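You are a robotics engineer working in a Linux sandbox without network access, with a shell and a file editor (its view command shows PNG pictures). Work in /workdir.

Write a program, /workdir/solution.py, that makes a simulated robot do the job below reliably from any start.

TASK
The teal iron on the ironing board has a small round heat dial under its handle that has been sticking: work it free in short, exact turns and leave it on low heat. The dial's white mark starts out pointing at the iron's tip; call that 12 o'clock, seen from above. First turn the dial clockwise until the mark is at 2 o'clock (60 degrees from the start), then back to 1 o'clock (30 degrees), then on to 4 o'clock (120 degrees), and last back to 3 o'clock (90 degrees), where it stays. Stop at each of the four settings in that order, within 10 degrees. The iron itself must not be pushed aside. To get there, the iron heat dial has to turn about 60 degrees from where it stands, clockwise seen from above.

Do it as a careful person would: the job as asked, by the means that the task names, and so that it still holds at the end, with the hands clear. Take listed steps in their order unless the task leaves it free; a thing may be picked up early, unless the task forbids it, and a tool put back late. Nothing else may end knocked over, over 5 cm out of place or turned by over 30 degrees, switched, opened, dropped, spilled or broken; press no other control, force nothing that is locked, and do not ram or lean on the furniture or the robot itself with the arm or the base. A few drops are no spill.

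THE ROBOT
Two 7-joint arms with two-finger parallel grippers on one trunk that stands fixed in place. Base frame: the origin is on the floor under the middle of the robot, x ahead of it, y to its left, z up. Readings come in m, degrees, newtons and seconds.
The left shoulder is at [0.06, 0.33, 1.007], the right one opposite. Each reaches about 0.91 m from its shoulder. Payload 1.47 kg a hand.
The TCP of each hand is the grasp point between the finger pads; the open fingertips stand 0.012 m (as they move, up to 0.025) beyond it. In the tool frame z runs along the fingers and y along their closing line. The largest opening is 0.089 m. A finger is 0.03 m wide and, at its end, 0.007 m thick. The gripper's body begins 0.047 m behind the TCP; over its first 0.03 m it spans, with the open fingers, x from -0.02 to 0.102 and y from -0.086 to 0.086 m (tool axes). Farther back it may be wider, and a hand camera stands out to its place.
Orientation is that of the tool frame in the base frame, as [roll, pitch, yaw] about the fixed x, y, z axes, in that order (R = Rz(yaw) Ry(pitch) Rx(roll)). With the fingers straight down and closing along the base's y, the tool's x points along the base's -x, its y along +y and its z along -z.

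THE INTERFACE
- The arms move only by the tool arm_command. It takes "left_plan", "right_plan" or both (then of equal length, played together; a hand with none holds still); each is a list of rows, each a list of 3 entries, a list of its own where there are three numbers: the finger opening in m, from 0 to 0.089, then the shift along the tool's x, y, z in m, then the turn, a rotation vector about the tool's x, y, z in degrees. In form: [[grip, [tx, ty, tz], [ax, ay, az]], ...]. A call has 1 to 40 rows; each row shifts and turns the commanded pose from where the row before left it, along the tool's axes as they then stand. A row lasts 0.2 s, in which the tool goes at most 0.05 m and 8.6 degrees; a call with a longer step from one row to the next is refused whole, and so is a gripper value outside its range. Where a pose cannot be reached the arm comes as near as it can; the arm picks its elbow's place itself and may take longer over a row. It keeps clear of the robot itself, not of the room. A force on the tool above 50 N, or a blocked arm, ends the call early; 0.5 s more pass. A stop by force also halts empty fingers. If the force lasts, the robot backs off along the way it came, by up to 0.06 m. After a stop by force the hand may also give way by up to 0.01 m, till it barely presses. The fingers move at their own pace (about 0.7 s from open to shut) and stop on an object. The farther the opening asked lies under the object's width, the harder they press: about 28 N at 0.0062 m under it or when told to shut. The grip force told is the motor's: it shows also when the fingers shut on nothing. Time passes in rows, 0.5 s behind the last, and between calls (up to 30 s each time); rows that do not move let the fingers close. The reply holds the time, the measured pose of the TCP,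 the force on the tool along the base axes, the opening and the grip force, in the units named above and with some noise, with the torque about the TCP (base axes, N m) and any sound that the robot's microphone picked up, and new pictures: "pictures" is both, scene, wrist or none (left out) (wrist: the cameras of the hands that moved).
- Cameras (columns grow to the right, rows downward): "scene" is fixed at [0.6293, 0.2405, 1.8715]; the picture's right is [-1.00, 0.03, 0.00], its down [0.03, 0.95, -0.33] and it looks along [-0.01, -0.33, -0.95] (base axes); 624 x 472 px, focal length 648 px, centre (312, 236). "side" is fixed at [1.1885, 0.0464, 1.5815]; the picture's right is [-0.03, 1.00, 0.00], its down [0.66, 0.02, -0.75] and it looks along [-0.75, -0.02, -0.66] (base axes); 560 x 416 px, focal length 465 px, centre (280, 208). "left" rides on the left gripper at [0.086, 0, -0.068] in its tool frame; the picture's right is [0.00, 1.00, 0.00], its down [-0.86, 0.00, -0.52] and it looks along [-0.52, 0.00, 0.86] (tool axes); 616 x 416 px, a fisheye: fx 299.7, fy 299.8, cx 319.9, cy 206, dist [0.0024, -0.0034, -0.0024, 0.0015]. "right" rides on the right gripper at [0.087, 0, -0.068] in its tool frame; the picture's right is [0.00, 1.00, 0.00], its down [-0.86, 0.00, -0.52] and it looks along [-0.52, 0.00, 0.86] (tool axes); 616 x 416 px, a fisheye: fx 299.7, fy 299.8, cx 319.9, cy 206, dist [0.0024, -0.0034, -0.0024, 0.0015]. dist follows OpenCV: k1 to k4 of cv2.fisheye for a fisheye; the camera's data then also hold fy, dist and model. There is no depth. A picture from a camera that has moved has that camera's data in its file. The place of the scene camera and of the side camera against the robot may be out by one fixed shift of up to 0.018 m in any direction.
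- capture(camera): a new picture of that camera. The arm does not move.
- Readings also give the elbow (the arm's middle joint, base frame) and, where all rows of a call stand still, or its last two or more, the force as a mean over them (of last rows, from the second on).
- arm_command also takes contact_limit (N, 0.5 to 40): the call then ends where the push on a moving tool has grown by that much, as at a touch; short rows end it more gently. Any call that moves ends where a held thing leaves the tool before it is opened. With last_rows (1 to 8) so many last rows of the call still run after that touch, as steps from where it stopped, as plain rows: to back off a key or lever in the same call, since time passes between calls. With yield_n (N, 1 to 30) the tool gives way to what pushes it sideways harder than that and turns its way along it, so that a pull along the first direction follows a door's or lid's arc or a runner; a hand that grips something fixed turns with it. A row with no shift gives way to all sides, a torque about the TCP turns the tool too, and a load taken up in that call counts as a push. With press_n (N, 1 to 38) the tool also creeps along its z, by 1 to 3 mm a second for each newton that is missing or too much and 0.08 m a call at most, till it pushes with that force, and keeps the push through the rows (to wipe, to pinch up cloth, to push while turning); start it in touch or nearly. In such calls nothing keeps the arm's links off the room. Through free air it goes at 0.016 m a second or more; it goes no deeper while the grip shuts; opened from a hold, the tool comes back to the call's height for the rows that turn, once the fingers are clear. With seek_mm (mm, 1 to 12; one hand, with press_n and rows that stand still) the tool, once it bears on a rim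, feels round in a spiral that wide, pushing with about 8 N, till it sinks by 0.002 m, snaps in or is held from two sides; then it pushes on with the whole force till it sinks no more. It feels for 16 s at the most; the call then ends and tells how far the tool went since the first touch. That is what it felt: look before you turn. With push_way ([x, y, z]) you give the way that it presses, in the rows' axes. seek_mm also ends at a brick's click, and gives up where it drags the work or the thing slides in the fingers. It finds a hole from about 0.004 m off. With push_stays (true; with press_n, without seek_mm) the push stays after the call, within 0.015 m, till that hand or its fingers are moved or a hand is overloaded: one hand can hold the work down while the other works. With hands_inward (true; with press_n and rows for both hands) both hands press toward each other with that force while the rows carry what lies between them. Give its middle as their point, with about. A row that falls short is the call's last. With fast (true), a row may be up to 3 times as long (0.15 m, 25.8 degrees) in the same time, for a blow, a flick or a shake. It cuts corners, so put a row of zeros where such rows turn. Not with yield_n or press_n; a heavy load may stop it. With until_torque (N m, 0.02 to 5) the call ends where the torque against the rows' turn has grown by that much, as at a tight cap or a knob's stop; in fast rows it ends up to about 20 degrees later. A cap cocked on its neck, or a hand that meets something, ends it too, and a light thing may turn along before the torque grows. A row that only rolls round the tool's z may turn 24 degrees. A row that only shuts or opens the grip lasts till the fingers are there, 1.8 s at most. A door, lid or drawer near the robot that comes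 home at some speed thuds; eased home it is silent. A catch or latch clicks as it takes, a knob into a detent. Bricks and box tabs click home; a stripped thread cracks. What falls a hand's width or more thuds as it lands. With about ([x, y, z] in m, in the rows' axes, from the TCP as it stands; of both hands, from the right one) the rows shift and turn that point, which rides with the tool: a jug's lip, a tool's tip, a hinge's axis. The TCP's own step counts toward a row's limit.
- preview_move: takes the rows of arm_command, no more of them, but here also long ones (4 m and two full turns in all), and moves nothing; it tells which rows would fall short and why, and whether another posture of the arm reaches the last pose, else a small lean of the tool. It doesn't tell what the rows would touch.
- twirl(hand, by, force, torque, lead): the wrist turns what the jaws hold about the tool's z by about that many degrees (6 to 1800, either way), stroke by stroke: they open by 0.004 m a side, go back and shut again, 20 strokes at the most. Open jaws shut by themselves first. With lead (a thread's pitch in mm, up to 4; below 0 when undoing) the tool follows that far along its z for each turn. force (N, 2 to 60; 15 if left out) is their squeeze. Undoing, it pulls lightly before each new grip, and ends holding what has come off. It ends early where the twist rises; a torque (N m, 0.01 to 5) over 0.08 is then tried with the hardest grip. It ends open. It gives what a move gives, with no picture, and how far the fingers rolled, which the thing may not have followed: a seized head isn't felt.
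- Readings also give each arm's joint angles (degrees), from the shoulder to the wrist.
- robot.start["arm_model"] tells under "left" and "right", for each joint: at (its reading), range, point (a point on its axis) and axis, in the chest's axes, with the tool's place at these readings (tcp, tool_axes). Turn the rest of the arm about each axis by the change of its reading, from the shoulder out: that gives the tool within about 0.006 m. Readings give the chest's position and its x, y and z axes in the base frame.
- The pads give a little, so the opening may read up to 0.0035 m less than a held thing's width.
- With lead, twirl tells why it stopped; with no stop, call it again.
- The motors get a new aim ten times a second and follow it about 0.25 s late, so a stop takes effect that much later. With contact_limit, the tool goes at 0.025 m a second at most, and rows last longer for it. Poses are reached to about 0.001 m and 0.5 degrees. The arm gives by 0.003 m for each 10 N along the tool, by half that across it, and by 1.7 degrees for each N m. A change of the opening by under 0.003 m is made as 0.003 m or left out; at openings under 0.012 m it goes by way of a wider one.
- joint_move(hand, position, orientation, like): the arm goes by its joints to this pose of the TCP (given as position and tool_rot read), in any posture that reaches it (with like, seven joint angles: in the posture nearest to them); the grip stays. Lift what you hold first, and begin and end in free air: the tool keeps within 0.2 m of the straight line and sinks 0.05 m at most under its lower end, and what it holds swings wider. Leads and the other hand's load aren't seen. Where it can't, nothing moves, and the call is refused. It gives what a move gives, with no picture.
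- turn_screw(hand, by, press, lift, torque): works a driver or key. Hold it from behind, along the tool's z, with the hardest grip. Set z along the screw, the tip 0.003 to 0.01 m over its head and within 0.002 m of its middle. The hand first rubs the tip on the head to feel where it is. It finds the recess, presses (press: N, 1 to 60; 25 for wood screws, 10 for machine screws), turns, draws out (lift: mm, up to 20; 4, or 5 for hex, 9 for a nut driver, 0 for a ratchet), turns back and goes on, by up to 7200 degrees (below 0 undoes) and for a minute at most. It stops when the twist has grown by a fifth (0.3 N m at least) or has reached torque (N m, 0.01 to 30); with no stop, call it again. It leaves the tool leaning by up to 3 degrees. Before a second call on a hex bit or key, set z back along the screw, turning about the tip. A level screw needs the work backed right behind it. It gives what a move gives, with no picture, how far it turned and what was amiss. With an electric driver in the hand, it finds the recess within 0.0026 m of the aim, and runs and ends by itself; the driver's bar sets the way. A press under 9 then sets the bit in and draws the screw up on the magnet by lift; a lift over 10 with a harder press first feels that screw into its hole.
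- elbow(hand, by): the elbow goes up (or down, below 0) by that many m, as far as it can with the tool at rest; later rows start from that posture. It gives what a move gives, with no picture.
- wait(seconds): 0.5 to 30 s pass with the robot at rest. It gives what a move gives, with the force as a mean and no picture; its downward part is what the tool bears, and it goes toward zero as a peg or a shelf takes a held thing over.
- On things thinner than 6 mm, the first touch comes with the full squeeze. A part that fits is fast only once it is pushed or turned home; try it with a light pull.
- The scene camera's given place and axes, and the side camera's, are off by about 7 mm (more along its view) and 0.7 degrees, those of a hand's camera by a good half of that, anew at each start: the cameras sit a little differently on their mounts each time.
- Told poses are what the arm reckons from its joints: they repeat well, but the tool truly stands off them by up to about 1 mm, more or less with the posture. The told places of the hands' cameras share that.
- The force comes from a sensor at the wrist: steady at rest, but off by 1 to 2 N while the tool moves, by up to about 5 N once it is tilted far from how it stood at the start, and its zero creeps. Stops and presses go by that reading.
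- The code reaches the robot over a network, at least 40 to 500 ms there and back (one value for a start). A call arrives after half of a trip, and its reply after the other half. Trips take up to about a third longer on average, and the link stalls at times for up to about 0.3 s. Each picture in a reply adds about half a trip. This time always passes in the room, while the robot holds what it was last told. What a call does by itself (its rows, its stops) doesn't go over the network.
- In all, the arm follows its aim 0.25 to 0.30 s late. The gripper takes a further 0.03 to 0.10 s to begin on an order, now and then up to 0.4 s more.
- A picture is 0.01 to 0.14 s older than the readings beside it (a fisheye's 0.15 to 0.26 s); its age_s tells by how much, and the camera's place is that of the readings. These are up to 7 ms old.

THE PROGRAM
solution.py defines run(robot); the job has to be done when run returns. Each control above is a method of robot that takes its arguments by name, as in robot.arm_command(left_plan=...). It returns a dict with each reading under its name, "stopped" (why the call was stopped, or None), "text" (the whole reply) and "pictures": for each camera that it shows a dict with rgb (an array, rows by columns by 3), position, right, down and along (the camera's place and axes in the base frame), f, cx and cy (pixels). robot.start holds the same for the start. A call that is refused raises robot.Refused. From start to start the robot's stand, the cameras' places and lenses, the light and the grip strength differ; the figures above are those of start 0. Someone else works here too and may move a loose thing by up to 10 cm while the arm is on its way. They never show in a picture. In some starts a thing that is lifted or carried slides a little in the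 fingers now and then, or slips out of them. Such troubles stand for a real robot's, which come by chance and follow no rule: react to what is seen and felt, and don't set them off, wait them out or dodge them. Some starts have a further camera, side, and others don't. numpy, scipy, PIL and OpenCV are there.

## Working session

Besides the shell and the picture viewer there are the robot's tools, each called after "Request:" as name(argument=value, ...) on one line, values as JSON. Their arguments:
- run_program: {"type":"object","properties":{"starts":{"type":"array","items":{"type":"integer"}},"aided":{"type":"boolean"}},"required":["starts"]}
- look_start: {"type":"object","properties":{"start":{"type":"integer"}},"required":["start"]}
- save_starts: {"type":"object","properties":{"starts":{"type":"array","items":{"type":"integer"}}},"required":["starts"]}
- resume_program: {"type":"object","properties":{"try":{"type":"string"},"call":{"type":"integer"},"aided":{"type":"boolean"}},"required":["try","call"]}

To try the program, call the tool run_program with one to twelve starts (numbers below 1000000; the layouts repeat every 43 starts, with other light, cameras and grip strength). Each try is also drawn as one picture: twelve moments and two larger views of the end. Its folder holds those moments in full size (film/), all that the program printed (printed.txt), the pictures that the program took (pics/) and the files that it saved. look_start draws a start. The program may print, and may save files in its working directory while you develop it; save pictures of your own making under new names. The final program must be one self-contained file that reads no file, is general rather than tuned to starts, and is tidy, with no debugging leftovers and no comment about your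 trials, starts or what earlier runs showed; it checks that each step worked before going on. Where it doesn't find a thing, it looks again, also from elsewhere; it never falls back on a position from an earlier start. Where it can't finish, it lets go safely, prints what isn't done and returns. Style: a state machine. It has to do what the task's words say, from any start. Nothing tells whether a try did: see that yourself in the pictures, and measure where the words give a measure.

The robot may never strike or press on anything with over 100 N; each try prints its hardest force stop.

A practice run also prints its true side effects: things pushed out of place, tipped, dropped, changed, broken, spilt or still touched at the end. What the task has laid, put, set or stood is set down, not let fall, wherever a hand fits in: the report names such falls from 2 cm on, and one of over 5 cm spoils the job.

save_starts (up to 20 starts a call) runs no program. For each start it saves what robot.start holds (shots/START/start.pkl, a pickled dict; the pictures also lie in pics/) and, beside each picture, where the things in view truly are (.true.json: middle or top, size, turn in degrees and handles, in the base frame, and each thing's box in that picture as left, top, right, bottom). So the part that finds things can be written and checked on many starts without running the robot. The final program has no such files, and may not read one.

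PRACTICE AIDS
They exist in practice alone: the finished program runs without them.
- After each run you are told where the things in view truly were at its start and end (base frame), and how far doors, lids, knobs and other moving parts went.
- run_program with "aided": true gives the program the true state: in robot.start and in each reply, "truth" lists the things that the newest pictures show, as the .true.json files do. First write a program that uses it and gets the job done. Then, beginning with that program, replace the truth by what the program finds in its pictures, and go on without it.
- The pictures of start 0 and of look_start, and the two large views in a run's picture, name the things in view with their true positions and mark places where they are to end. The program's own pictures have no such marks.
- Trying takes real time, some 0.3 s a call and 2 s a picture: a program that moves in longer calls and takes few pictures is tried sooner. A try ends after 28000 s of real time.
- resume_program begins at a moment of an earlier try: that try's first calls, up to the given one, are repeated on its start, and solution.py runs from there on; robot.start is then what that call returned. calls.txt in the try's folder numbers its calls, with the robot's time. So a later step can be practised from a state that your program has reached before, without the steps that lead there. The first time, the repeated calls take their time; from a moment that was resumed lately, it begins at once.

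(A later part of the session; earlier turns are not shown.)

Request:
run_program(starts=[118], aided=true)

```text
start 118: the program ran to its end; ended at 149 s after 68 calls; force stops 0; side effects: none; picture: runs/022_start118/film.png
truly, at the start (base frame, m): iron heat dial middle [0.793, 0.076, 0.939], turned to 0.0 degrees (shut 0.0, open 270.0); iron middle [0.783, 0.066, 0.936], turned 45.0 degrees
truly, at the end (base frame, m): iron heat dial middle [0.794, 0.076, 0.939], turned to 58.7 degrees (shut 0.0, open 270.0); iron middle [0.783, 0.065, 0.936], turned 45.0 degrees; ironing board middle [0.389, 0.459, 0.439], turned 135.0 degrees; linen cloth middle [0.332, 0.517, 0.88], its own corners [[0.357, 0.281, 0.88], [0.559, 0.48, 0.88], [0.308, 0.743, 0.88], [0.106, 0.544, 0.88]], 100% lying open
truly, parts that move: iron heat dial turns from 0 (shut) to 270 (open) degrees: 0 at the start, 0 to 59.3 on the way, 58.7 at the end
Stopped on 60 degrees: the mark reads 59.1.
grip_dial: injected
grip_dial: injected
Not done: the stops at 30, 120, 90 degrees.
```

```bash
cd /workdir && wc -l final.py && cat final.py
```

```text
795 final.py
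"""Work the iron's heat dial through its four settings and leave it on the last.

The hand comes in level from the iron's side, pinches the dial under the handle
and swings about the dial's axis in short strokes. After each stroke it lets go
and reads the white mark with its camera. Lengths are in m, angles in degrees.
"""
import itertools
from dataclasses import dataclass

import cv2
import numpy as np
from scipy.optimize import least_squares, minimize
from scipy.spatial.transform import Rotation

# The job: clockwise from the iron's tip, seen from above.
SETTINGS = (60.0, 30.0, 120.0, 90.0)
TOLERANCE = 3.0             # after the first stroke to a setting
WIDE_TOLERANCE = 6.0        # after a correcting stroke, which a detent may undo
STOP_SECONDS = 2.0
REGRIP_ANGLES = (15.0, 45.0, 75.0, 105.0)  # between the hours, so never on a setting
LEEWAY_SHIFT, LEEWAY_TURN = 0.01, 6.0      # within which the iron is in its place

# The iron's shape from the middle of the dial's top: toward the tip, aside, up.
BODY = np.array([(-0.125, 0.052, -0.075), (-0.06, 0.057, -0.075), (0.02, 0.052, -0.075),
                 (0.09, 0.033, -0.075), (0.155, 0.002, -0.075), (0.145, 0.002, -0.05),
                 (-0.12, 0.03, -0.008), (0.0, 0.027, -0.008), (0.06, 0.012, -0.01)])
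HANDLE = np.array([(-0.105, 0, -0.005), (-0.103, 0, 0.025), (-0.07, 0, 0.05),
                   (0.0, 0, 0.047), (0.06, 0, 0.043), (0.085, 0, -0.015)])
HANDLE_RADIUS = 0.015
BAR = np.linspace((-0.05, 0, 0.0487), (0.04, 0, 0.0435), 24)  # the handle's straight stretch
BAR_RADII = np.linspace([0.0143], [0.0156], len(BAR))
DIAL_RADIUS = 0.0204
DIAL_TOP_RADIUS = 0.0195
DIAL_HEIGHT = 0.0062
MARK_RADII = np.linspace(0.009, 0.017, 9)
MARK_HEIGHT = 0.0026  # over the rim of the dial's top

# How the hand works under the handle.
DIP = 2.0                   # of the fingers below the level
GRIP_DEPTH = 0.014          # of the dial's axis beyond the TCP
TOUCH_HEIGHT = 0.0082       # of the TCP over the dial's top as the fingers meet the body
CLEARANCE = 0.0022          # under the fingers: half their play between body and handle
BEAR_DOWN = 0.001           # while turning, since an iron that is lifted at all slides
SWING_LIMITS = (-24, 20)    # from square to the iron toward its tip, before the hand nears a post
LONGEST_STROKE = 35.0
TURN_STEP, SWING_STEP = 1.5, 3.0  # a row, with the dial and without it
MOST_TORQUE = 0.3           # N m; more would turn the whole iron
WIDE, LOOSE, TIGHT = 0.089, 0.05, 0.034

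# Stations of the hand, each as (back from the dial, over its top, dip).
LOOKOUTS = ((0.25, 0.076, 30.0), (0.28, 0.06, 28.0), (0.22, 0.09, 34.0))
APPROACH = ((0.15, 0.056, 20.0),
            (0.09, TOUCH_HEIGHT + CLEARANCE, DIP),
            (0.055, TOUCH_HEIGHT + CLEARANCE, DIP))

# The robot.
ELBOW_UP = [10.0, 10.0, -15.0, 120.0, 90.0, 45.0, -110.0]
JOINT_MARGIN = 4.0
HAND_LENGTH = 0.25
# The wrist sensor's zero drifts as the hand turns: so much is added to a limit for each degree.
SENSOR_DRIFT = {"contact_limit": 0.06, "until_torque": 0.008}
# Straight stretches of a finger's outline in its hand's camera, from one end to
# the other, each as (tool x, outward from the pad, back from the fingertip).
FINGER_EDGES = (((0.0157, 0.0028, 0.0), (0.0157, 0.005, 0.0), 3),
                ((-0.011, -0.0001, -0.001), (0.011, -0.0001, -0.001), 12),
                ((-0.0147, -0.0001, 0.033), (-0.0147, -0.0001, 0.006), 12),
                ((0.0157, 0.0068, 0.0015), (0.0157, 0.0068, 0.011), 6))
FINGER_OFFSET = np.array([0.0015, 0.0, -0.0015])

UP = np.array([0.0, 0.0, 1.0])


class Setback(Exception):
    """A step did not work."""


# ---------------------------------------------------------------- geometry

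def unit(vectors):
    return vectors / np.linalg.norm(vectors, axis=-1, keepdims=True)


def wrap(angle):
    return (angle + 180.0) % 360.0 - 180.0


def direction(heading):
    """Level unit vectors for headings, counted anticlockwise from the base's x."""
    angle = np.radians(heading)
    return np.stack([np.cos(angle), np.sin(angle), np.zeros_like(angle)], axis=-1)


def heading_of(vector):
    return np.degrees(np.arctan2(vector[1], vector[0]))


def turn_matrix(turn):
    return Rotation.from_rotvec(turn, degrees=True).as_matrix()


def turn_vector(matrix):
    return Rotation.from_matrix(matrix).as_rotvec(degrees=True)


def cube(half, step):
    """A grid of shifts that fills a cube."""
    line = np.arange(-half, half + step / 2, step)
    return np.stack(np.meshgrid(line, line, line), axis=-1).reshape(-1, 3)


@dataclass
class Pose:
    place: np.ndarray
    axes: np.ndarray

    @classmethod
    def facing(cls, point, heading, back, rise, dip):
        """The tool `back` short of a point and `rise` over it, with its camera on top."""
        ahead = direction(heading)
        sine, cosine = np.sin(np.radians(dip)), np.cos(np.radians(dip))
        x, z = sine * ahead + cosine * UP, cosine * ahead - sine * UP
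        return cls(point - back * ahead + rise * UP, np.column_stack([x, np.cross(z, x), z]))

    def shifted(self, shift):
        return Pose(self.place + shift, self.axes)

    def then(self, inner):
        return Pose(self.place + self.axes @ inner.place, self.axes @ inner.axes)

    def seen_from(self, outer):
        return Pose(outer.axes.T @ (self.place - outer.place), outer.axes.T @ self.axes)

    def toward(self, other, share):
        return Pose(self.place + share * (other.place - self.place),
                    self.axes @ turn_matrix(share * turn_vector(self.axes.T @ other.axes)))


@dataclass(frozen=True)
class Iron:
    dial: np.ndarray  # the middle of the dial's top
    tip: float        # the heading of the tip

    def points(self, local):
        return self.dial + local @ turn_matrix(self.tip * UP).T

    def stands_as(self, other):
        return (np.linalg.norm(self.dial - other.dial) < LEEWAY_SHIFT
                and abs(wrap(self.tip - other.tip)) < LEEWAY_TURN)


# ------------------------------------------------------------------ vision

class View:
    """A picture with the pose of its camera."""

    def __init__(self, picture, pose=None):
        self.rgb = picture["rgb"].astype(np.float32)
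        told = np.column_stack([picture[axis] for axis in ("right", "down", "along")])
        self.pose = pose or Pose(np.array(picture["position"]), told)
        self.focal = np.array([picture["f"], picture.get("fy", picture["f"])])
        self.middle = np.array([picture["cx"], picture["cy"]])
        self.fisheye = picture["dist"] if picture.get("model") == "fisheye" else None

    def _radius(self, angle):
        if self.fisheye is None:
            return np.tan(np.minimum(angle, 1.4))
        return angle * np.polyval([*self.fisheye[::-1], 1.0], np.minimum(angle, 1.5) ** 2)

    def project(self, points):
        local = (points - self.pose.place) @ self.pose.axes
        aside = np.linalg.norm(local[..., :2], axis=-1, keepdims=True) + 1e-12
        radius = self._radius(np.arctan2(aside, local[..., 2:]))
        return self.middle + self.focal * local[..., :2] / aside * radius

    def ray(self, pixel):
        flat = (pixel - self.middle) / self.focal
        radius = np.linalg.norm(flat) + 1e-12
        angles = np.linspace(0.0, 1.4, 400)
        angle = np.interp(radius, self._radius(angles), angles)
        return self.pose.axes @ np.append(flat / radius * np.sin(angle), np.cos(angle))

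    def outline(self, points, tangents):
        """The pixels of an outline, and its normals, to the left of the tangents."""
        pixels = self.project(points)
        along = unit(self.project(points + 1e-4 * tangents) - pixels)
        return pixels, along[..., ::-1] * [1, -1]


def sample(image, pixels):
    return cv2.remap(image, pixels.astype(np.float32), None, cv2.INTER_LINEAR,
                     borderMode=cv2.BORDER_REPLICATE)


def best_shift(view, image, points, tangents, shifts, span):
    """The shift of an outline that leaves the image brightest outside against inside."""
    normals = view.outline(points, tangents)[1] * span
    pixels = view.project(points + shifts[:, None])
    contrast = sample(image, pixels + normals) - sample(image, pixels - normals)
    return shifts[contrast.mean(axis=1).argmax()]


def find_edges(image, pixels, normals, reach):
    """Where the image rises most steeply along each normal, and by how much."""
    steps = np.arange(-reach - 2, reach + 2.01, 0.25)
    lines = pixels[:, None] + steps[:, None] * normals[:, None]
    beside = normals[:, None, ::-1] * [1, -1]
    profiles = np.mean([sample(image, lines + k * beside) for k in (-1, 0, 1)], axis=0)
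    rise = profiles[:, 8:] - profiles[:, :-8]
    around = rise[:, 4:-4].argmax(axis=1)[:, None] + np.arange(9)
    peaks = np.take_along_axis(rise, around, axis=1)
    weights = np.maximum(peaks - 0.6 * peaks[:, 4:5], 0) + 1e-9
    offsets = (steps[4:-4][around] * weights).sum(axis=1) / weights.sum(axis=1)
    return pixels + offsets[:, None] * normals, peaks[:, 4]


def fit_outlines(images, outlines, stiffness):
    """Fit the unknowns of `outlines(unknowns)`, one outline an image, to their edges.

    The unknowns start at zero, and `stiffness` draws each of them back there.
    Returns them with the share of the outlines that then lies on a clear edge.
    """
    unknowns = np.zeros(len(stiffness))
    for reach in (5, 3, 2):
        lines = outlines(unknowns)
        found = [find_edges(image, *line, reach) for image, line in zip(images, lines)]
        edges, rises = map(np.concatenate, zip(*found))
        normals = np.concatenate([line[1] for line in lines])
        weights = np.clip(rises / 20.0, 0.0, 1.0)

        def misses(trial):
            pixels = np.concatenate([line[0] for line in outlines(trial)])
            return ((pixels - edges) * normals).sum(axis=1)

        unknowns = least_squares(lambda trial: np.append(misses(trial) * weights, trial * stiffness),
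                                 unknowns, loss="soft_l1", f_scale=0.3).x
    return unknowns, np.mean((np.abs(misses(unknowns)) < 1.2) & (rises > 5.0))


def finger_outline(gap):
    """Points and tangents on both fingers in the tool frame; the tips move on an arc."""
    tip = np.sqrt(0.055 ** 2 - (gap / 2 - 0.009) ** 2) - 0.03
    points, tangents = [], []
    for side, (first, last, count) in itertools.product((1, -1), FINGER_EDGES):
        edge = np.linspace(first, last, count) * [1, side, -1]
        points.append(edge + [0, side * gap / 2, tip] + FINGER_OFFSET)
        tangents.append(np.tile(side * unit(edge[-1] - edge[0]), (count, 1)))
    return np.concatenate(points), np.concatenate(tangents)


def calibrate_mount(views, gaps):
    """The camera's true pose in the tool frame, from views of the fingers in that frame."""
    greys = [view.rgb.mean(axis=2) for view in views]
    fingers = [finger_outline(gap) for gap in gaps]
    told = views[0].pose
    shift = best_shift(views[0], np.log(greys[0] + 10), *fingers[0], cube(0.0195, 0.0015), 3.0)

    def mount(change):
        return Pose(told.place - shift + change[:3] / 1000, turn_matrix(change[3:]) @ told.axes)

    def outlines(change):
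        for view in views:
            view.pose = mount(change)
        return [view.outline(*finger) for view, finger in zip(views, fingers)]

    change, support = fit_outlines(greys, outlines, np.array([0, 0, 0, 0.5, 0.5, 0.5]))
    if support < 0.8:
        raise Setback("the fingers' outline is unclear in the hand's camera")
    return mount(change)


def teal_mask(rgb):
    smooth = cv2.GaussianBlur(rgb, (0, 0), 1.0)
    level = smooth.mean(axis=2)
    pale = ((level > np.percentile(level, 80)) & (smooth.max(axis=2) < 250)
            & (smooth[..., 0] > 0.8 * smooth[..., 1]))
    white = np.median(smooth[pale], axis=0) if pale.any() else np.ones(3)
    red, green, blue = np.moveaxis(smooth * white.mean() / white, 2, 0)
    tint = green - red
    return ((tint > 0.13 * green + 4) & (np.abs(blue - green) < 0.55 * tint)).astype(np.uint8)


def overlap(view, mask, iron):
    """How well the iron's body, less its handle, covers the teal around it: 0 to 1."""
    body = view.project(iron.points(np.concatenate([BODY, BODY * [1, -1, 1]])))
    pad = 0.3 * np.ptp(body, axis=0).max()
    size = mask.shape[::-1]
    low = np.clip(body.min(axis=0) - pad, 0, size).astype(int)
    high = np.clip(body.max(axis=0) + pad, 0, size).astype(int)
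    teal = mask[low[1]:high[1], low[0]:high[0]]
    if not teal.any():
        return 0.0
    drawn = np.zeros_like(teal)
    cv2.fillConvexPoly(drawn, cv2.convexHull(np.int32((body - low) * 16)), 1, shift=4)
    handle = iron.points(HANDLE)
    width = 2 * HANDLE_RADIUS * view.focal[0] / np.linalg.norm(handle[3] - view.pose.place)
    cv2.polylines(drawn, [np.int32((view.project(handle) - low) * 16)], False, 0,
                  int(np.clip(width, 1, 200)), shift=4)
    return np.count_nonzero(drawn & teal) / np.count_nonzero(drawn | teal)


def teal_spots(views, masks):
    """Places for a teal thing: by a patch's size, and where the rays of two patches meet."""
    rays, spots = [], []
    for view, mask in zip(views, masks):
        _, _, stats, middles = cv2.connectedComponentsWithStats(mask)
        areas = stats[1:, cv2.CC_STAT_AREA]
        for index in np.argsort(-areas)[:3]:
            if areas[index] > 80:
                ray = view.ray(middles[index + 1])
                rays.append((view.pose.place, ray))
                spots.append(view.pose.place + ray * view.focal[0] * np.sqrt(0.016 / areas[index]))
    for (eye, ray), (other_eye, other_ray) in itertools.combinations(rays, 2):
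        depths = np.linalg.lstsq(np.column_stack([ray, -other_ray]), other_eye - eye, rcond=None)[0]
        ends = eye + depths[0] * ray, other_eye + depths[1] * other_ray
        if depths.min() > 0.1 and np.linalg.norm(ends[0] - ends[1]) < 0.06:
            spots.append(np.mean(ends, axis=0))
    return spots


def locate_iron(views, least_overlap):
    """The iron's pose to about a centimetre; None unless two views, or the only one, agree."""
    masks = [teal_mask(view.rgb) for view in views]

    def overlaps(iron):
        return [overlap(view, mask, iron) for view, mask in zip(views, masks)]

    def polish(rough):
        def changed(change):
            return Iron(rough.dial + 0.015 * change[:3], rough.tip + 10 * change[3])

        options = {"initial_simplex": np.vstack([np.zeros(4), np.eye(4)]), "xatol": 0.02, "fatol": 1e-3}
        return changed(minimize(lambda change: -sum(overlaps(changed(change))), np.zeros(4),
                                method="Nelder-Mead", options=options).x)

    spots = teal_spots(views, masks)
    if not spots:
        return None
    rough = [max((Iron(spot + 0.035 * UP, tip) for spot in spots), key=lambda iron: sum(overlaps(iron)))
             for tip in np.arange(0.0, 360.0, 30.0)]
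    rough.sort(key=lambda iron: -sum(overlaps(iron)))
    best = polish(max(map(polish, rough[:5]), key=lambda iron: sum(overlaps(iron))))
< truncated lines 344-454 >
...(trial):
            miss = self._tool_at(trial).seen_from(pose)
            return np.concatenate([1000 * miss.place, 4 * turn_vector(miss.axes), 0.01 * (trial - joints)])

        fit = least_squares(misses, joints, max_nfev=30)
        free = (fit.x > np.minimum(low + margin, joints - 1)) & (fit.x < np.maximum(high - margin, joints + 1))
        return free.all() and np.abs(fit.fun[:6]).max() < 0.5

    def follow(self, poses, **limits):
        """Go through the poses, one a row, and settle. False if a limit ended the move."""
        if not all(self.reaches(pose, JOINT_MARGIN) for pose in poses[::-3]):
            raise Setback("the arm cannot get there in its posture")
        turned = np.linalg.norm(turn_vector(poses[-1].seen_from(self.aim).axes))
        limits = {name: float(limit + SENSOR_DRIFT[name] * turned) for name, limit in limits.items()}
        rows, aim = [], self.aim
        for pose in [*poses, poses[-1], poses[-1]]:
            step = pose.seen_from(aim)
            shift, turn = step.place.round(4), turn_vector(step.axes).round(1)  # the robot's resolution
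            rows.append([self.grip, shift.tolist(), turn.tolist()])
            aim = aim.then(Pose(shift, turn_matrix(turn)))
        self.reply = self.robot.arm_command(**{f"{self.side}_plan": rows}, **limits)
        self.aim = aim
        if self.reply["stopped"] or np.linalg.norm(self.pose.place - self.aim.place) > 0.006:
            self.aim = self.pose
            return False
        if self.grip > TIGHT:  # a free hand shows how far the reckoned aim has strayed
            self.aim = self.aim.toward(self.pose, 0.3)
        return True

    def line(self, goal, step=0.025):
        whole = goal.seen_from(self.aim)
        count = int(max(np.linalg.norm(whole.place) / step, np.linalg.norm(turn_vector(whole.axes)) / 5)) + 1
        return [self.aim.toward(goal, share) for share in np.linspace(0, 1, count + 1)[1:]]

    def go_through(self, poses, **limits):
        if not self.follow(poses, **limits):
            raise Setback(f"the hand fell short: {self.reply['stopped']}")

    def go(self, goal, **limits):
        self.go_through(self.line(goal), **limits)

    def travel(self, goal):
        """Go by the joints, into a posture with the elbow and wrist above the hand."""
        angles = Rotation.from_matrix(goal.axes).as_euler("xyz", degrees=True)
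        self.reply = self.robot.joint_move(hand=self.side, position=goal.place.tolist(),
                                           orientation=angles.tolist(), like=ELBOW_UP)
        self.aim = self.pose
        if self.reply["stopped"] or np.linalg.norm(self.aim.place - goal.place) > 0.01:
            raise Setback("the arm did not get to its lookout")

    def set_grip(self, grip):
        self.grip = grip
        self.reply = self.robot.arm_command(**{f"{self.side}_plan": [[grip, [0, 0, 0], [0, 0, 0]]] * 3})
        if self.reply["stopped"]:
            self.aim = self.pose
            raise Setback(f"the fingers were stopped: {self.reply['stopped']}")

    def look(self):
        return View(take_picture(self.robot, self.side), self.pose.then(self.mount))


def take_picture(robot, camera):
    return robot.capture(camera=camera)["pictures"][camera]


# ----------------------------------------------------------- state machine

def next_stop(angle, setting, longest):
    """Where a stroke from this angle ends: on the setting, or else between two hours."""
    if abs(setting - angle) <= longest:
        return setting
    way = np.sign(setting - angle)
    ahead = [stop for stop in REGRIP_ANGLES if WIDE_TOLERANCE < way * (stop - angle) <= longest]
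    return max(ahead, key=lambda stop: way * stop, default=angle + way * longest)


class DialJob:
    """Each state is a method that does one step, checks it and returns the next state."""

    MOST_SETBACKS = 6
    MOST_STROKES = 24

    def __init__(self, robot):
        self.robot = robot
        self.arms = [Arm(robot, side) for side in ("left", "right")]
        self.arm = None         # the one that does the work
        self.iron = None
        self.flank = None       # 1 or -1: the side of the iron that the hand comes from
        self.entry = 0.0        # the swing at which it comes
        self.stations = []      # those still ahead on its way in
        self.height = None      # of the TCP over the dial's top
        self.home = None        # the iron as seen from the lookout before the first stroke
        self.seat = None        # the iron as the fingers came round the dial
        self.angle = 0.0        # of the dial, as last read
        self.goal = 0.0         # of the last stroke
        self.tolerance = TOLERANCE
        self.settings = list(SETTINGS)
        self.setbacks = self.strokes = 0

    def run(self):
        state = self.find_iron
        while state:
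            try:
                state = state()
            except (Setback, self.robot.Refused) as setback:
                print(f"{state.__name__}: {setback}")
                self.setbacks += 1
                if state == self.give_up:
                    return
                state = self.recover if self.setbacks < self.MOST_SETBACKS else self.give_up

    # Poses. A swing counts from square to the iron, the hand going round toward the tip.

    def station(self, back, rise, dip, swing=None):
        swing = self.entry if swing is None else swing
        return Pose.facing(self.iron.dial, self.iron.tip + self.flank * (90 + swing), back, rise, dip)

    def lookout(self, higher=0.0):
        """Where the hand views the whole iron from: another place after each setback."""
        back, rise, dip = LOOKOUTS[self.setbacks % len(LOOKOUTS)]
        return self.station(back, rise + higher, dip, swing=0.0)

    def at_dial(self, swing):
        return self.station(GRIP_DEPTH, self.height, DIP, swing)

    @property
    def swing(self):
        return self.flank * wrap(self.arm.heading - self.iron.tip) - 90

    def arc(self, swing, step=SWING_STEP):
        count = int(abs(swing - self.swing) / step) + 1
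        return [self.at_dial(between) for between in np.linspace(self.swing, swing, count + 1)[1:]]

    def swing_range(self):
        """The middle and the width of the swing that both the iron and the arm allow."""
        swings = [swing for swing in np.linspace(*SWING_LIMITS, 12)
                  if self.arm.reaches(self.at_dial(swing), 2 * JOINT_MARGIN)]
        if len(swings) < 4:
            raise Setback("the arm has no room to swing about the dial")
        return (swings[0] + swings[-1]) / 2, swings[-1] - swings[0]

    def read_mark(self, view, dial):
        """The dial's angle, which has to lie on the way of the last stroke."""
        angle = wrap(self.iron.tip - mark_heading(view, dial))
        if not min(self.angle, self.goal) - 12 < angle < max(self.angle, self.goal) + 12:
            raise Setback(f"the mark reads {angle:.0f} degrees, where it cannot be")
        return angle

    def back_away(self):
        """Let go, draw the fingers straight out from under the handle, and rise."""
        arm = self.arm
        arm.set_grip(LOOSE)
        if np.linalg.norm(arm.aim.place - self.iron.dial) < 0.08:
            arm.go(arm.aim.shifted(-0.075 * direction(arm.heading)), contact_limit=4)
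        arm.go(self.lookout(), contact_limit=4)

    # Finding the iron

    def find_iron(self):
        iron = locate_iron([View(take_picture(self.robot, camera))
                            for camera in self.robot.start["pictures"]], 0.5)
        if not iron:
            return self.look_around
        self.iron = iron
        return self.go_to_lookout

    def look_around(self):
        """Raise the hands' cameras and turn them to either side."""
        for yaw in (0.0, 30.0, -30.0):
            views = [View(take_picture(self.robot, "scene"))]
            for arm in self.arms:
                rest = arm.aim
                turn = turn_matrix(yaw * UP) @ turn_matrix([0.0, -15.0, 0.0])
                raised = Pose(rest.place + 0.04 * UP, turn @ rest.axes)
                if arm.reaches(raised, 2 * JOINT_MARGIN):
                    arm.go(raised)
                    views.append(arm.look())
                    arm.go(rest)
            iron = locate_iron(views, 0.45)
            if iron:
                self.iron = iron
                return self.go_to_lookout
        raise Setback("the iron is not to be seen")

    def go_to_lookout(self):
        """Take the hand and the iron's side that leave the wrist nearest to its shoulder."""
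        def stretch(choice):
            arm, flank = choice
            wrist = self.iron.dial - HAND_LENGTH * direction(self.iron.tip + flank * 90)
            return np.linalg.norm(wrist - arm.shoulder)

        arm, self.flank = min(itertools.product([self.arm] if self.arm else self.arms, (1, -1)), key=stretch)
        arm.travel(self.lookout(higher=0.05))
        self.arm = arm
        return self.sight_iron

    def sight_iron(self):
        self.iron = self.iron_in(self.arm.look())
        self.arm.go(self.lookout(), contact_limit=4)
        return self.calibrate

    def iron_in(self, view):
        iron = locate_iron([view], 0.7)
        if not iron or abs(wrap(iron.tip - self.iron.tip)) > 60:
            raise Setback("the iron is not before the hand")
        return iron

    def calibrate(self):
        """Find how the camera sits on the hand, from the fingers against the board."""
        views, gaps = [], []
        for grip in (WIDE, LOOSE):
            self.arm.set_grip(grip)
            picture = take_picture(self.robot, self.arm.side)
            views.append(View(picture, View(picture).pose.seen_from(self.arm.pose)))
            gaps.append(self.arm.reading("finger_gap"))
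        self.arm.mount = calibrate_mount(views, gaps)
        return self.sight_dial

    def sight_dial(self):
        view = self.arm.look()
        iron = self.iron_in(view)
        self.iron = Iron(locate_dial(view, iron.dial, search=0.024), iron.tip)
        if self.strokes:
            self.angle = self.goal = wrap(self.iron.tip - mark_heading(view, self.iron.dial))
        else:
            self.home = self.iron
        return self.plan_approach if self.settings else self.check_result

    # Getting the fingers round the dial

    def plan_approach(self):
        self.height = TOUCH_HEIGHT + CLEARANCE
        self.entry = self.swing_range()[0]
        self.stations = list(APPROACH)
        return self.approach

    def approach(self):
        """Go one station nearer, and see that the dial is still where it was."""
        self.arm.go(self.station(*self.stations.pop(0)), contact_limit=3)
        view = self.arm.look()
        dial = locate_dial(view, self.iron.dial, search=0.006)
        if np.linalg.norm(dial - self.iron.dial) > 0.008:
            raise Setback("the iron has been moved")
        self.read_mark(view, dial)
        self.iron = Iron(dial, self.iron.tip)
        return self.approach if self.stations else self.enter

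    def enter(self):
        self.arm.go(self.at_dial(self.entry), contact_limit=2)
        return self.feel_height

    def feel_height(self):
        """Sink till the fingers touch the iron's body, then rise just clear of it."""
        arm = self.arm
        deepest = arm.aim.shifted(-3 * CLEARANCE * UP)
        touched = not arm.follow(arm.line(deepest, step=0.0007), contact_limit=1.5)
        if touched:
            error = arm.pose.place[2] - self.iron.dial[2] - TOUCH_HEIGHT
            self.height += np.clip(error, -2 * CLEARANCE, CLEARANCE / 2)
        arm.go(self.at_dial(self.entry))
        if not touched:
            raise Setback("the iron's body is not under the fingers")
        self.seat = self.iron
        return self.read_dial

    # Turning the dial

    def read_dial(self):
        """See how the iron stands, so that the next grip is centred, and read the mark against it."""
        view = self.arm.look()
        dial = locate_dial(view, self.iron.dial, height_known=True)
        self.iron = Iron(dial, handle_heading(view, Iron(dial, self.iron.tip)))
        if not self.iron.stands_as(self.seat):
            raise Setback("the iron is shifting")
        self.angle = self.read_mark(view, dial)
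        if abs(self.angle - self.settings[0]) <= self.tolerance:
            return self.stop_on_setting
        if self.goal == self.settings[0]:
            self.tolerance = WIDE_TOLERANCE
        return self.wind_up if self.strokes < self.MOST_STROKES else self.give_up

    def stop_on_setting(self):
        self.robot.wait(seconds=STOP_SECONDS)
        print(f"Stopped on {self.settings.pop(0):.0f} degrees: the mark reads {self.angle:.1f}.")
        self.tolerance = TOLERANCE
        return self.wind_up if self.settings else self.withdraw

    def wind_up(self):
        """Swing the open fingers to where the next stroke begins."""
        middle, width = self.swing_range()
        self.goal = next_stop(self.angle, self.settings[0], min(width, LONGEST_STROKE))
        self.arm.go_through(self.arc(middle + self.flank * (self.goal - self.angle) / 2), contact_limit=2)
        return self.grip_dial

    def grip_dial(self):
        self.arm.set_grip(TIGHT)
        if abs(self.arm.reading("finger_gap") - 2 * DIAL_RADIUS) > 0.004:
            raise Setback("the fingers do not hold the dial")
        return self.turn_dial

    def turn_dial(self):
        self.strokes += 1
        stroke = self.arc(self.swing - self.flank * (self.goal - self.angle), TURN_STEP)
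        self.arm.go_through([pose.shifted(-BEAR_DOWN * UP) for pose in stroke], until_torque=MOST_TORQUE)
        return self.release_dial

    def release_dial(self):
        self.arm.set_grip(LOOSE)
        if self.arm.reading("finger_gap") < LOOSE - 0.004:
            raise Setback("the fingers did not open")
        return self.read_dial

    # Ending

    def withdraw(self):
        self.arm.go_through(self.arc(self.entry), contact_limit=2)
        self.back_away()
        return self.sight_dial

    def check_result(self):
        if abs(self.angle - SETTINGS[-1]) > WIDE_TOLERANCE:
            self.settings = [SETTINGS[-1]]
            raise Setback("the dial has not stayed on its last setting")
        if self.iron.stands_as(self.home):
            print(f"Done: the mark reads {self.angle:.1f} degrees, and the iron is in its place.")
        else:
            print(f"The mark reads {self.angle:.1f} degrees, but the iron is no longer where it stood.")
        return None

    def recover(self):
        if self.arm:
            self.back_away()
        return self.find_iron

    def give_up(self):
        left = ", ".join(f"{setting:.0f}" for setting in self.settings)
        print(f"Not done: the stops at {left} degrees." if left else "Not done: the last check of the dial.")
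        if self.arm:
            self.back_away()
        return None


def run(robot):
    DialJob(robot).run()
```

```bash
cd /workdir && sed -n 340,458p final.py
```

```text
    rough.sort(key=lambda iron: -sum(overlaps(iron)))
    best = polish(max(map(polish, rough[:5]), key=lambda iron: sum(overlaps(iron))))
    return best if min(sorted(overlaps(best))[-2:]) > least_overlap else None


def dial_outline(dial, eye):
    """Points and tangents on the near half of the dial's foot and the far half of its top."""
    facing = heading_of(eye - dial)
    near = direction(facing + np.linspace(-75, 75, 26))
    far = direction(facing + np.linspace(100, 260, 26))
    points = np.concatenate([DIAL_RADIUS * near - DIAL_HEIGHT * UP, DIAL_TOP_RADIUS * far])
    return dial + points, np.cross(np.concatenate([near, far]), UP)


def locate_dial(view, expected, search=0.0, height_known=False):
    """The middle of the dial's top near where it is expected: it is the least red thing there."""
    red = np.ascontiguousarray(view.rgb[..., 0])
    if search:
        shifts = cube(search, search / 12)
        paleness = np.minimum(red / (view.rgb[..., 1] + 5), 0.75)
        expected = expected + best_shift(view, paleness, *dial_outline(expected, view.pose.place), shifts, 2.5)
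    change, support = fit_outlines(
        [red], lambda shift: [view.outline(*dial_outline(expected + shift / 1000, view.pose.place))],
        np.array([0, 0, 100.0 if height_known else 0]))
    if support < 0.6:
        raise Setback("the dial is not to be seen where it should be")
    return expected + change / 1000


def handle_outline(iron, eye):
    """Points and tangents on the upper and the lower edge of the handle's bar."""
    bar = iron.points(BAR)
    along = unit(bar[-1] - bar[0])
    across = np.cross(along, bar[0] - eye)
    sine = BAR_RADII / np.linalg.norm(across)
    nearer = bar + BAR_RADII * sine * np.cross(along, unit(across))
    aside = BAR_RADII * np.sqrt(1 - sine ** 2) * unit(across)
    return np.concatenate([nearer + aside, nearer - aside]), np.repeat([along, -along], len(bar), axis=0)


def handle_heading(view, iron):
    """The heading of the tip by the white handle seen from near; as before if that is unclear."""
    darkness = -60 * np.log(view.rgb.min(axis=2) + 30)

    def outline(change):
        changed = Iron(iron.dial + change[1] / 1000 * UP, iron.tip + change[0])
        return view.outline(*handle_outline(changed, view.pose.place))

    def contrast(change):
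        pixels, normals = outline(change)
        outside, inside = sample(darkness, np.stack([pixels + 2.5 * normals, pixels - 2.5 * normals]))
        return np.mean(outside - inside)

    rough = np.array(max(itertools.product(np.linspace(-10, 10, 21), np.linspace(-2, 2, 9)), key=contrast))
    fine, support = fit_outlines([darkness], lambda change: [outline(rough + change)], np.zeros(2))
    return iron.tip + rough[0] + fine[0] if support > 0.5 else iron.tip


def mark_heading(view, dial):
    """The heading in which the dial's white mark points."""
    headings = np.arange(0.0, 360.0, 1.0)
    spokes = dial + MARK_HEIGHT * UP + MARK_RADII[:, None] * direction(headings)[:, None]
    red, green, _ = np.moveaxis(sample(view.rgb, view.project(spokes)), 2, 0)
    whiteness = (red / (green + 5)).mean(axis=1)
    around = whiteness.argmax() + np.arange(-20, 21)
    peak = whiteness[around % 360]
    floor = np.median(whiteness)
    if peak.max() - floor < 0.2:
        raise Setback("the dial's mark is not to be seen")
    return np.average(around, weights=np.maximum(peak - (peak.max() + floor) / 2, 0))


# --------------------------------------------------------------------- arm

class Arm:
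    """One arm: its last readings, the pose that it is told to hold, and its camera."""

    def __init__(self, robot, side):
        self.robot, self.side = robot, side
        self.reply = robot.start
        self.aim = self.pose
        self.grip = WIDE
        self.mount = View(robot.start["pictures"][side]).pose.seen_from(self.pose)
        self.model = robot.start["arm_model"][side]
        self.chest = Pose(np.array(robot.start["chest position"]), np.array(robot.start["chest axes"]).T)
        self.shoulder = self.chest.place + self.chest.axes @ self.model["point"][1]

    def reading(self, name):
        return self.reply[f"{self.side}_{name}"]

    @property
    def pose(self):
        turn = Rotation.from_euler("xyz", self.reading("tool_rot"), degrees=True)
        return Pose(np.array(self.reading("position")), turn.as_matrix())

    @property
    def heading(self):
        return heading_of(self.aim.axes[:, 2])

    def _tool_at(self, joints):
        tool = Pose(np.array(self.model["tcp"]), np.array(self.model["tool_axes"]).T)
        links = zip(self.model["axis"], self.model["point"], joints - self.model["at"])
        for axis, point, angle in reversed(list(links)):
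            turn = turn_matrix(angle * np.array(axis))
            tool = Pose(point - turn @ point, turn).then(tool)
        return self.chest.then(tool)

    def reaches(self, pose, margin):
        """Whether the arm gets there in its posture: at a joint's end it would swing over."""
        joints = np.array(self.reading("joint angles"))
        low, high = np.array(self.model["range"]).T

        def misses(trial):
            miss = self._tool_at(trial).seen_from(pose)
            return np.concatenate([1000 * miss.place, 4 * turn_vector(miss.axes), 0.01 * (trial - joints)])

        fit = least_squares(misses, joints, max_nfev=30)
        free = (fit.x > np.minimum(low + margin, joints - 1)) & (fit.x < np.maximum(high - margin, joints + 1))
        return free.all() and np.abs(fit.fun[:6]).max() < 0.5
```

```bash
cd /workdir && (python -m pyflakes final.py 2>&1 | head); python - <<'E'
import ast,re
src=open('final.py').read()
t=ast.parse(src)
names=set()
for n in ast.walk(t):
    if isinstance(n,(ast.FunctionDef,ast.ClassDef)): names.add(n.name)
for n in t.body:
    if isinstance(n,ast.Assign):
        for x in ast.walk(n.targets[0]):
            if isinstance(x,ast.Name): names.add(x.id)
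    if isinstance(n,(ast.Import,ast.ImportFrom)):
        for a in n.names: names.add(a.asname or a.name)
for nm in sorted(names):
    c=len(re.findall(r'\b'+re.escape(nm)+r'\b',src))
    if c<2: print('unused?',nm)
print(max(len(l) for l in src.splitlines()))
E
grep -n -i -E "open\(|pickle|json|truth|start ?[0-9]|trial run|debug|todo" final.py; cp final.py solution.py; cmp final.py solution.py && echo same
```

```text
python3.13: No module named pyflakes
111
same
```

Request:
run_program(starts=[200,201,202,203,204,205,206,207,208,209,210,211])

```text
start 200: the program ran to its end; ended at 156 s after 76 calls; force stops 0; side effects: none; picture: runs/023_start200/film.png
truly, at the start (base frame, m): iron heat dial middle [0.758, 0.112, 0.939], turned to 0.0 degrees (shut 0.0, open 270.0); iron middle [0.748, 0.101, 0.936], turned 45.0 degrees
truly, at the end (base frame, m): iron heat dial middle [0.758, 0.111, 0.939], turned to 90.5 degrees (shut 0.0, open 270.0); iron middle [0.748, 0.101, 0.936], turned 45.0 degrees; ironing board middle [0.354, 0.495, 0.439], turned 135.0 degrees; linen cloth middle [0.297, 0.553, 0.88], its own corners [[0.321, 0.316, 0.88], [0.524, 0.515, 0.88], [0.273, 0.778, 0.88], [0.071, 0.579, 0.88]], 100% lying open
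truly, parts that move: iron heat dial turns from 0 (shut) to 270 (open) degrees: 0 at the start, 0 to 119.4 on the way, 90.5 at the end
Stopped on 60 degrees: the mark reads 59.5.
Stopped on 30 degrees: the mark reads 28.4.
Stopped on 120 degrees: the mark reads 119.6.
Stopped on 90 degrees: the mark reads 90.4.
Done: the mark reads 91.8 degrees, and the iron is in its place.

start 201: the program ran to its end; ended at 156 s after 76 calls; force stops 0; side effects: none; picture: runs/023_start201/film.png
truly, at the start (base frame, m): iron heat dial middle [0.793, 0.076, 0.939], turned to 0.0 degrees (shut 0.0, open 270.0); iron middle [0.783, 0.066, 0.936], turned 45.0 degrees
truly, at the end (base frame, m): iron heat dial middle [0.793, 0.076, 0.939], turned to 89.8 degrees (shut 0.0, open 270.0); iron middle [0.783, 0.065, 0.936], turned 45.0 degrees; ironing board middle [0.389, 0.459, 0.439], turned 135.0 degrees; linen cloth middle [0.332, 0.517, 0.88], its own corners [[0.357, 0.281, 0.88], [0.559, 0.48, 0.88], [0.308, 0.743, 0.88], [0.106, 0.544, 0.88]], 100% lying open
truly, parts that move: iron heat dial turns from 0 (shut) to 270 (open) degrees: 0 at the start, 0 to 119.4 on the way, 89.8 at the end
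Stopped on 60 degrees: the mark reads 59.4.
Stopped on 30 degrees: the mark reads 29.3.
Stopped on 120 degrees: the mark reads 119.8.
Stopped on 90 degrees: the mark reads 89.7.
Done: the mark reads 89.7 degrees, and the iron is in its place.

start 202: the program ran to its end; ended at 174 s after 76 calls; force stops 0; side effects: none; picture: runs/023_start202/film.png
truly, at the start (base frame, m): iron heat dial middle [0.829, 0.041, 0.939], turned to 0.0 degrees (shut 0.0, open 270.0); iron middle [0.818, 0.03, 0.936], turned 45.0 degrees; linen cloth middle [0.367, 0.482, 0.88], its own corners [[0.392, 0.245, 0.88], [0.594, 0.444, 0.88], [0.344, 0.707, 0.88], [0.142, 0.509, 0.88]], 100% lying open
truly, at the end (base frame, m): iron heat dial middle [0.829, 0.04, 0.939], turned to 89.3 degrees (shut 0.0, open 270.0); iron middle [0.818, 0.03, 0.936], turned 45.0 degrees; ironing board middle [0.425, 0.424, 0.439], turned 135.0 degrees; linen cloth middle [0.367, 0.482, 0.88], its own corners [[0.392, 0.245, 0.88], [0.594, 0.444, 0.88], [0.344, 0.707, 0.88], [0.142, 0.509, 0.88]], 100% lying open
truly, parts that move: iron heat dial turns from 0 (shut) to 270 (open) degrees: 0 at the start, 0 to 119 on the way, 89.3 at the end
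Stopped on 60 degrees: the mark reads 60.0.
Stopped on 30 degrees: the mark reads 29.7.
Stopped on 120 degrees: the mark reads 119.3.
Stopped on 90 degrees: the mark reads 89.1.
Done: the mark reads 90.0 degrees, and the iron is in its place.

start 203: the program ran to its end; ended at 166 s after 76 calls; force stops 0; side effects: none; picture: runs/023_start203/film.png
truly, at the start (base frame, m): iron heat dial middle [0.758, 0.112, 0.939], turned to 0.0 degrees (shut 0.0, open 270.0); iron middle [0.748, 0.101, 0.936], turned 45.0 degrees
truly, at the end (base frame, m): iron heat dial middle [0.758, 0.111, 0.939], turned to 90.2 degrees (shut 0.0, open 270.0); iron middle [0.748, 0.101, 0.936], turned 45.0 degrees; ironing board middle [0.354, 0.495, 0.439], turned 135.0 degrees; linen cloth middle [0.297, 0.553, 0.88], its own corners [[0.321, 0.316, 0.88], [0.524, 0.515, 0.88], [0.273, 0.778, 0.88], [0.071, 0.579, 0.88]], 100% lying open
truly, parts that move: iron heat dial turns from 0 (shut) to 270 (open) degrees: 0 at the start, 0 to 118.8 on the way, 90.2 at the end
Stopped on 60 degrees: the mark reads 59.9.
Stopped on 30 degrees: the mark reads 27.8.
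Stopped on 120 degrees: the mark reads 118.9.
Stopped on 90 degrees: the mark reads 89.7.
Done: the mark reads 91.7 degrees, and the iron is in its place.

start 204: the program ran to its end; ended at 148 s after 76 calls; force stops 0; side effects: none; picture: runs/023_start204/film.png
truly, at the start (base frame, m): iron heat dial middle [0.793, 0.076, 0.939], turned to 0.0 degrees (shut 0.0, open 270.0); iron middle [0.783, 0.066, 0.936], turned 45.0 degrees
truly, at the end (base frame, m): iron heat dial middle [0.793, 0.076, 0.939], turned to 90.0 degrees (shut 0.0, open 270.0); iron middle [0.783, 0.065, 0.936], turned 45.0 degrees; ironing board middle [0.389, 0.459, 0.439], turned 135.0 degrees; linen cloth middle [0.332, 0.517, 0.88], its own corners [[0.357, 0.281, 0.88], [0.559, 0.48, 0.88], [0.308, 0.743, 0.88], [0.106, 0.544, 0.88]], 100% lying open
truly, parts that move: iron heat dial turns from 0 (shut) to 270 (open) degrees: 0 at the start, 0 to 118.8 on the way, 90 at the end
Stopped on 60 degrees: the mark reads 59.8.
Stopped on 30 degrees: the mark reads 28.8.
Stopped on 120 degrees: the mark reads 119.0.
Stopped on 90 degrees: the mark reads 89.7.
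Done: the mark reads 91.3 degrees, and the iron is in its place.

start 205: the program ran to its end; ended at 147 s after 76 calls; force stops 0; side effects: none; picture: runs/023_start205/film.png
truly, at the start (base frame, m): iron heat dial middle [0.758, 0.112, 0.939], turned to 0.0 degrees (shut 0.0, open 270.0); iron middle [0.748, 0.101, 0.936], turned 45.0 degrees
truly, at the end (base frame, m): iron heat dial middle [0.758, 0.111, 0.939], turned to 90.0 degrees (shut 0.0, open 270.0); iron middle [0.748, 0.101, 0.936], turned 45.0 degrees; ironing board middle [0.354, 0.495, 0.439], turned 135.0 degrees; linen cloth middle [0.296, 0.553, 0.88], its own corners [[0.321, 0.316, 0.88], [0.523, 0.515, 0.88], [0.273, 0.778, 0.88], [0.071, 0.579, 0.88]], 100% lying open
truly, parts that move: iron heat dial turns from 0 (shut) to 270 (open) degrees: 0 at the start, 0 to 119.4 on the way, 90 at the end
Stopped on 60 degrees: the mark reads 60.2.
Stopped on 30 degrees: the mark reads 28.4.
Stopped on 120 degrees: the mark reads 119.4.
Stopped on 90 degrees: the mark reads 89.7.
Done: the mark reads 91.7 degrees, and the iron is in its place.

start 206: the program ran to its end; ended at 147 s after 76 calls; force stops 0; side effects: none; picture: runs/023_start206/film.png
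truly, at the start (base frame, m): iron heat dial middle [0.793, 0.076, 0.939], turned to 0.0 degrees (shut 0.0, open 270.0); iron middle [0.783, 0.066, 0.936], turned 45.0 degrees
truly, at the end (base frame, m): iron heat dial middle [0.794, 0.076, 0.939], turned to 90.2 degrees (shut 0.0, open 270.0); iron middle [0.783, 0.065, 0.936], turned 45.0 degrees; ironing board middle [0.389, 0.459, 0.439], turned 135.0 degrees; linen cloth middle [0.332, 0.517, 0.88], its own corners [[0.357, 0.281, 0.88], [0.559, 0.48, 0.88], [0.308, 0.743, 0.88], [0.106, 0.544, 0.88]], 100% lying open
truly, parts that move: iron heat dial turns from 0 (shut) to 270 (open) degrees: 0 at the start, 0 to 118.9 on the way, 90.2 at the end
Stopped on 60 degrees: the mark reads 59.4.
Stopped on 30 degrees: the mark reads 28.0.
Stopped on 120 degrees: the mark reads 118.8.
Stopped on 90 degrees: the mark reads 89.6.
Done: the mark reads 91.4 degrees, and the iron is in its place.

start 207: the program ran to its end; ended at 160 s after 76 calls; force stops 0; side effects: none; picture: runs/023_start207/film.png
truly, at the start (base frame, m): iron heat dial middle [0.758, 0.112, 0.939], turned to 0.0 degrees (shut 0.0, open 270.0); iron middle [0.748, 0.101, 0.936], turned 45.0 degrees
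truly, at the end (base frame, m): iron heat dial middle [0.758, 0.111, 0.939], turned to 89.3 degrees (shut 0.0, open 270.0); iron middle [0.748, 0.101, 0.936], turned 45.0 degrees; ironing board middle [0.354, 0.495, 0.439], turned 135.0 degrees; linen cloth middle [0.297, 0.553, 0.88], its own corners [[0.321, 0.316, 0.88], [0.524, 0.515, 0.88], [0.273, 0.778, 0.88], [0.071, 0.579, 0.88]], 100% lying open
truly, parts that move: iron heat dial turns from 0 (shut) to 270 (open) degrees: 0 at the start, 0 to 119.2 on the way, 89.3 at the end
Stopped on 60 degrees: the mark reads 59.5.
Stopped on 30 degrees: the mark reads 27.6.
Stopped on 120 degrees: the mark reads 119.4.
Stopped on 90 degrees: the mark reads 88.6.
Done: the mark reads 90.0 degrees, and the iron is in its place.

start 208: the program ran to its end; ended at 151 s after 76 calls; force stops 0; side effects: none; picture: runs/023_start208/film.png
truly, at the start (base frame, m): iron heat dial middle [0.793, 0.076, 0.939], turned to 0.0 degrees (shut 0.0, open 270.0); iron middle [0.783, 0.066, 0.936], turned 45.0 degrees
truly, at the end (base frame, m): iron heat dial middle [0.793, 0.076, 0.939], turned to 89.9 degrees (shut 0.0, open 270.0); iron middle [0.783, 0.065, 0.936], turned 45.0 degrees; ironing board middle [0.389, 0.459, 0.439], turned 135.0 degrees; linen cloth middle [0.332, 0.517, 0.88], its own corners [[0.357, 0.281, 0.88], [0.559, 0.48, 0.88], [0.308, 0.743, 0.88], [0.106, 0.544, 0.88]], 100% lying open
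truly, parts that move: iron heat dial turns from 0 (shut) to 270 (open) degrees: 0 at the start, 0 to 119.5 on the way, 89.9 at the end
Stopped on 60 degrees: the mark reads 59.8.
Stopped on 30 degrees: the mark reads 28.9.
Stopped on 120 degrees: the mark reads 119.6.
Stopped on 90 degrees: the mark reads 89.7.
Done: the mark reads 91.1 degrees, and the iron is in its place.

start 209: the program ran to its end; ended at 162 s after 76 calls; force stops 0; side effects: none; picture: runs/023_start209/film.png
truly, at the start (base frame, m): iron heat dial middle [0.758, 0.112, 0.939], turned to 0.0 degrees (shut 0.0, open 270.0); iron middle [0.748, 0.101, 0.936], turned 45.0 degrees
truly, at the end (base frame, m): iron heat dial middle [0.758, 0.111, 0.939], turned to 90.4 degrees (shut 0.0, open 270.0); iron middle [0.747, 0.1, 0.936], turned 45.0 degrees; ironing board middle [0.354, 0.495, 0.439], turned 135.0 degrees; linen cloth middle [0.297, 0.553, 0.88], its own corners [[0.321, 0.316, 0.88], [0.524, 0.515, 0.88], [0.273, 0.778, 0.88], [0.071, 0.579, 0.88]], 100% lying open
truly, parts that move: iron heat dial turns from 0 (shut) to 270 (open) degrees: 0 at the start, 0 to 119 on the way, 90.4 at the end
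Stopped on 60 degrees: the mark reads 60.1.
Stopped on 30 degrees: the mark reads 28.9.
Stopped on 120 degrees: the mark reads 118.9.
Stopped on 90 degrees: the mark reads 90.1.
Done: the mark reads 91.2 degrees, and the iron is in its place.

start 210: the program ran to its end; ended at 153 s after 76 calls; force stops 0; side effects: none; picture: runs/023_start210/film.png
truly, at the start (base frame, m): iron heat dial middle [0.793, 0.076, 0.939], turned to 0.0 degrees (shut 0.0, open 270.0); iron middle [0.783, 0.066, 0.936], turned 45.0 degrees
truly, at the end (base frame, m): iron heat dial middle [0.793, 0.076, 0.939], turned to 90.1 degrees (shut 0.0, open 270.0); iron middle [0.783, 0.065, 0.936], turned 45.0 degrees; ironing board middle [0.389, 0.459, 0.439], turned 135.0 degrees; linen cloth middle [0.332, 0.517, 0.88], its own corners [[0.357, 0.281, 0.88], [0.559, 0.48, 0.88], [0.308, 0.743, 0.88], [0.106, 0.544, 0.88]], 100% lying open
truly, parts that move: iron heat dial turns from 0 (shut) to 270 (open) degrees: 0 at the start, 0 to 119.2 on the way, 90.1 at the end
Stopped on 60 degrees: the mark reads 59.8.
Stopped on 30 degrees: the mark reads 28.8.
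Stopped on 120 degrees: the mark reads 119.2.
Stopped on 90 degrees: the mark reads 89.2.
Done: the mark reads 91.5 degrees, and the iron is in its place.

start 211: the program ran to its end; ended at 158 s after 76 calls; force stops 0; side effects: none; picture: runs/023_start211/film.png
truly, at the start (base frame, m): iron heat dial middle [0.793, 0.076, 0.939], turned to 0.0 degrees (shut 0.0, open 270.0); iron middle [0.783, 0.066, 0.936], turned 45.0 degrees
truly, at the end (base frame, m): iron heat dial middle [0.793, 0.076, 0.939], turned to 89.5 degrees (shut 0.0, open 270.0); iron middle [0.783, 0.065, 0.936], turned 45.0 degrees; ironing board middle [0.389, 0.459, 0.439], turned 135.0 degrees; linen cloth middle [0.332, 0.517, 0.88], its own corners [[0.357, 0.281, 0.88], [0.559, 0.48, 0.88], [0.308, 0.743, 0.88], [0.106, 0.544, 0.88]], 100% lying open
truly, parts that move: iron heat dial turns from 0 (shut) to 270 (open) degrees: 0 at the start, 0 to 119.5 on the way, 89.5 at the end
Stopped on 60 degrees: the mark reads 60.1.
Stopped on 30 degrees: the mark reads 28.8.
Stopped on 120 degrees: the mark reads 120.3.
Stopped on 90 degrees: the mark reads 89.3.
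Done: the mark reads 90.4 degrees, and the iron is in its place.
```

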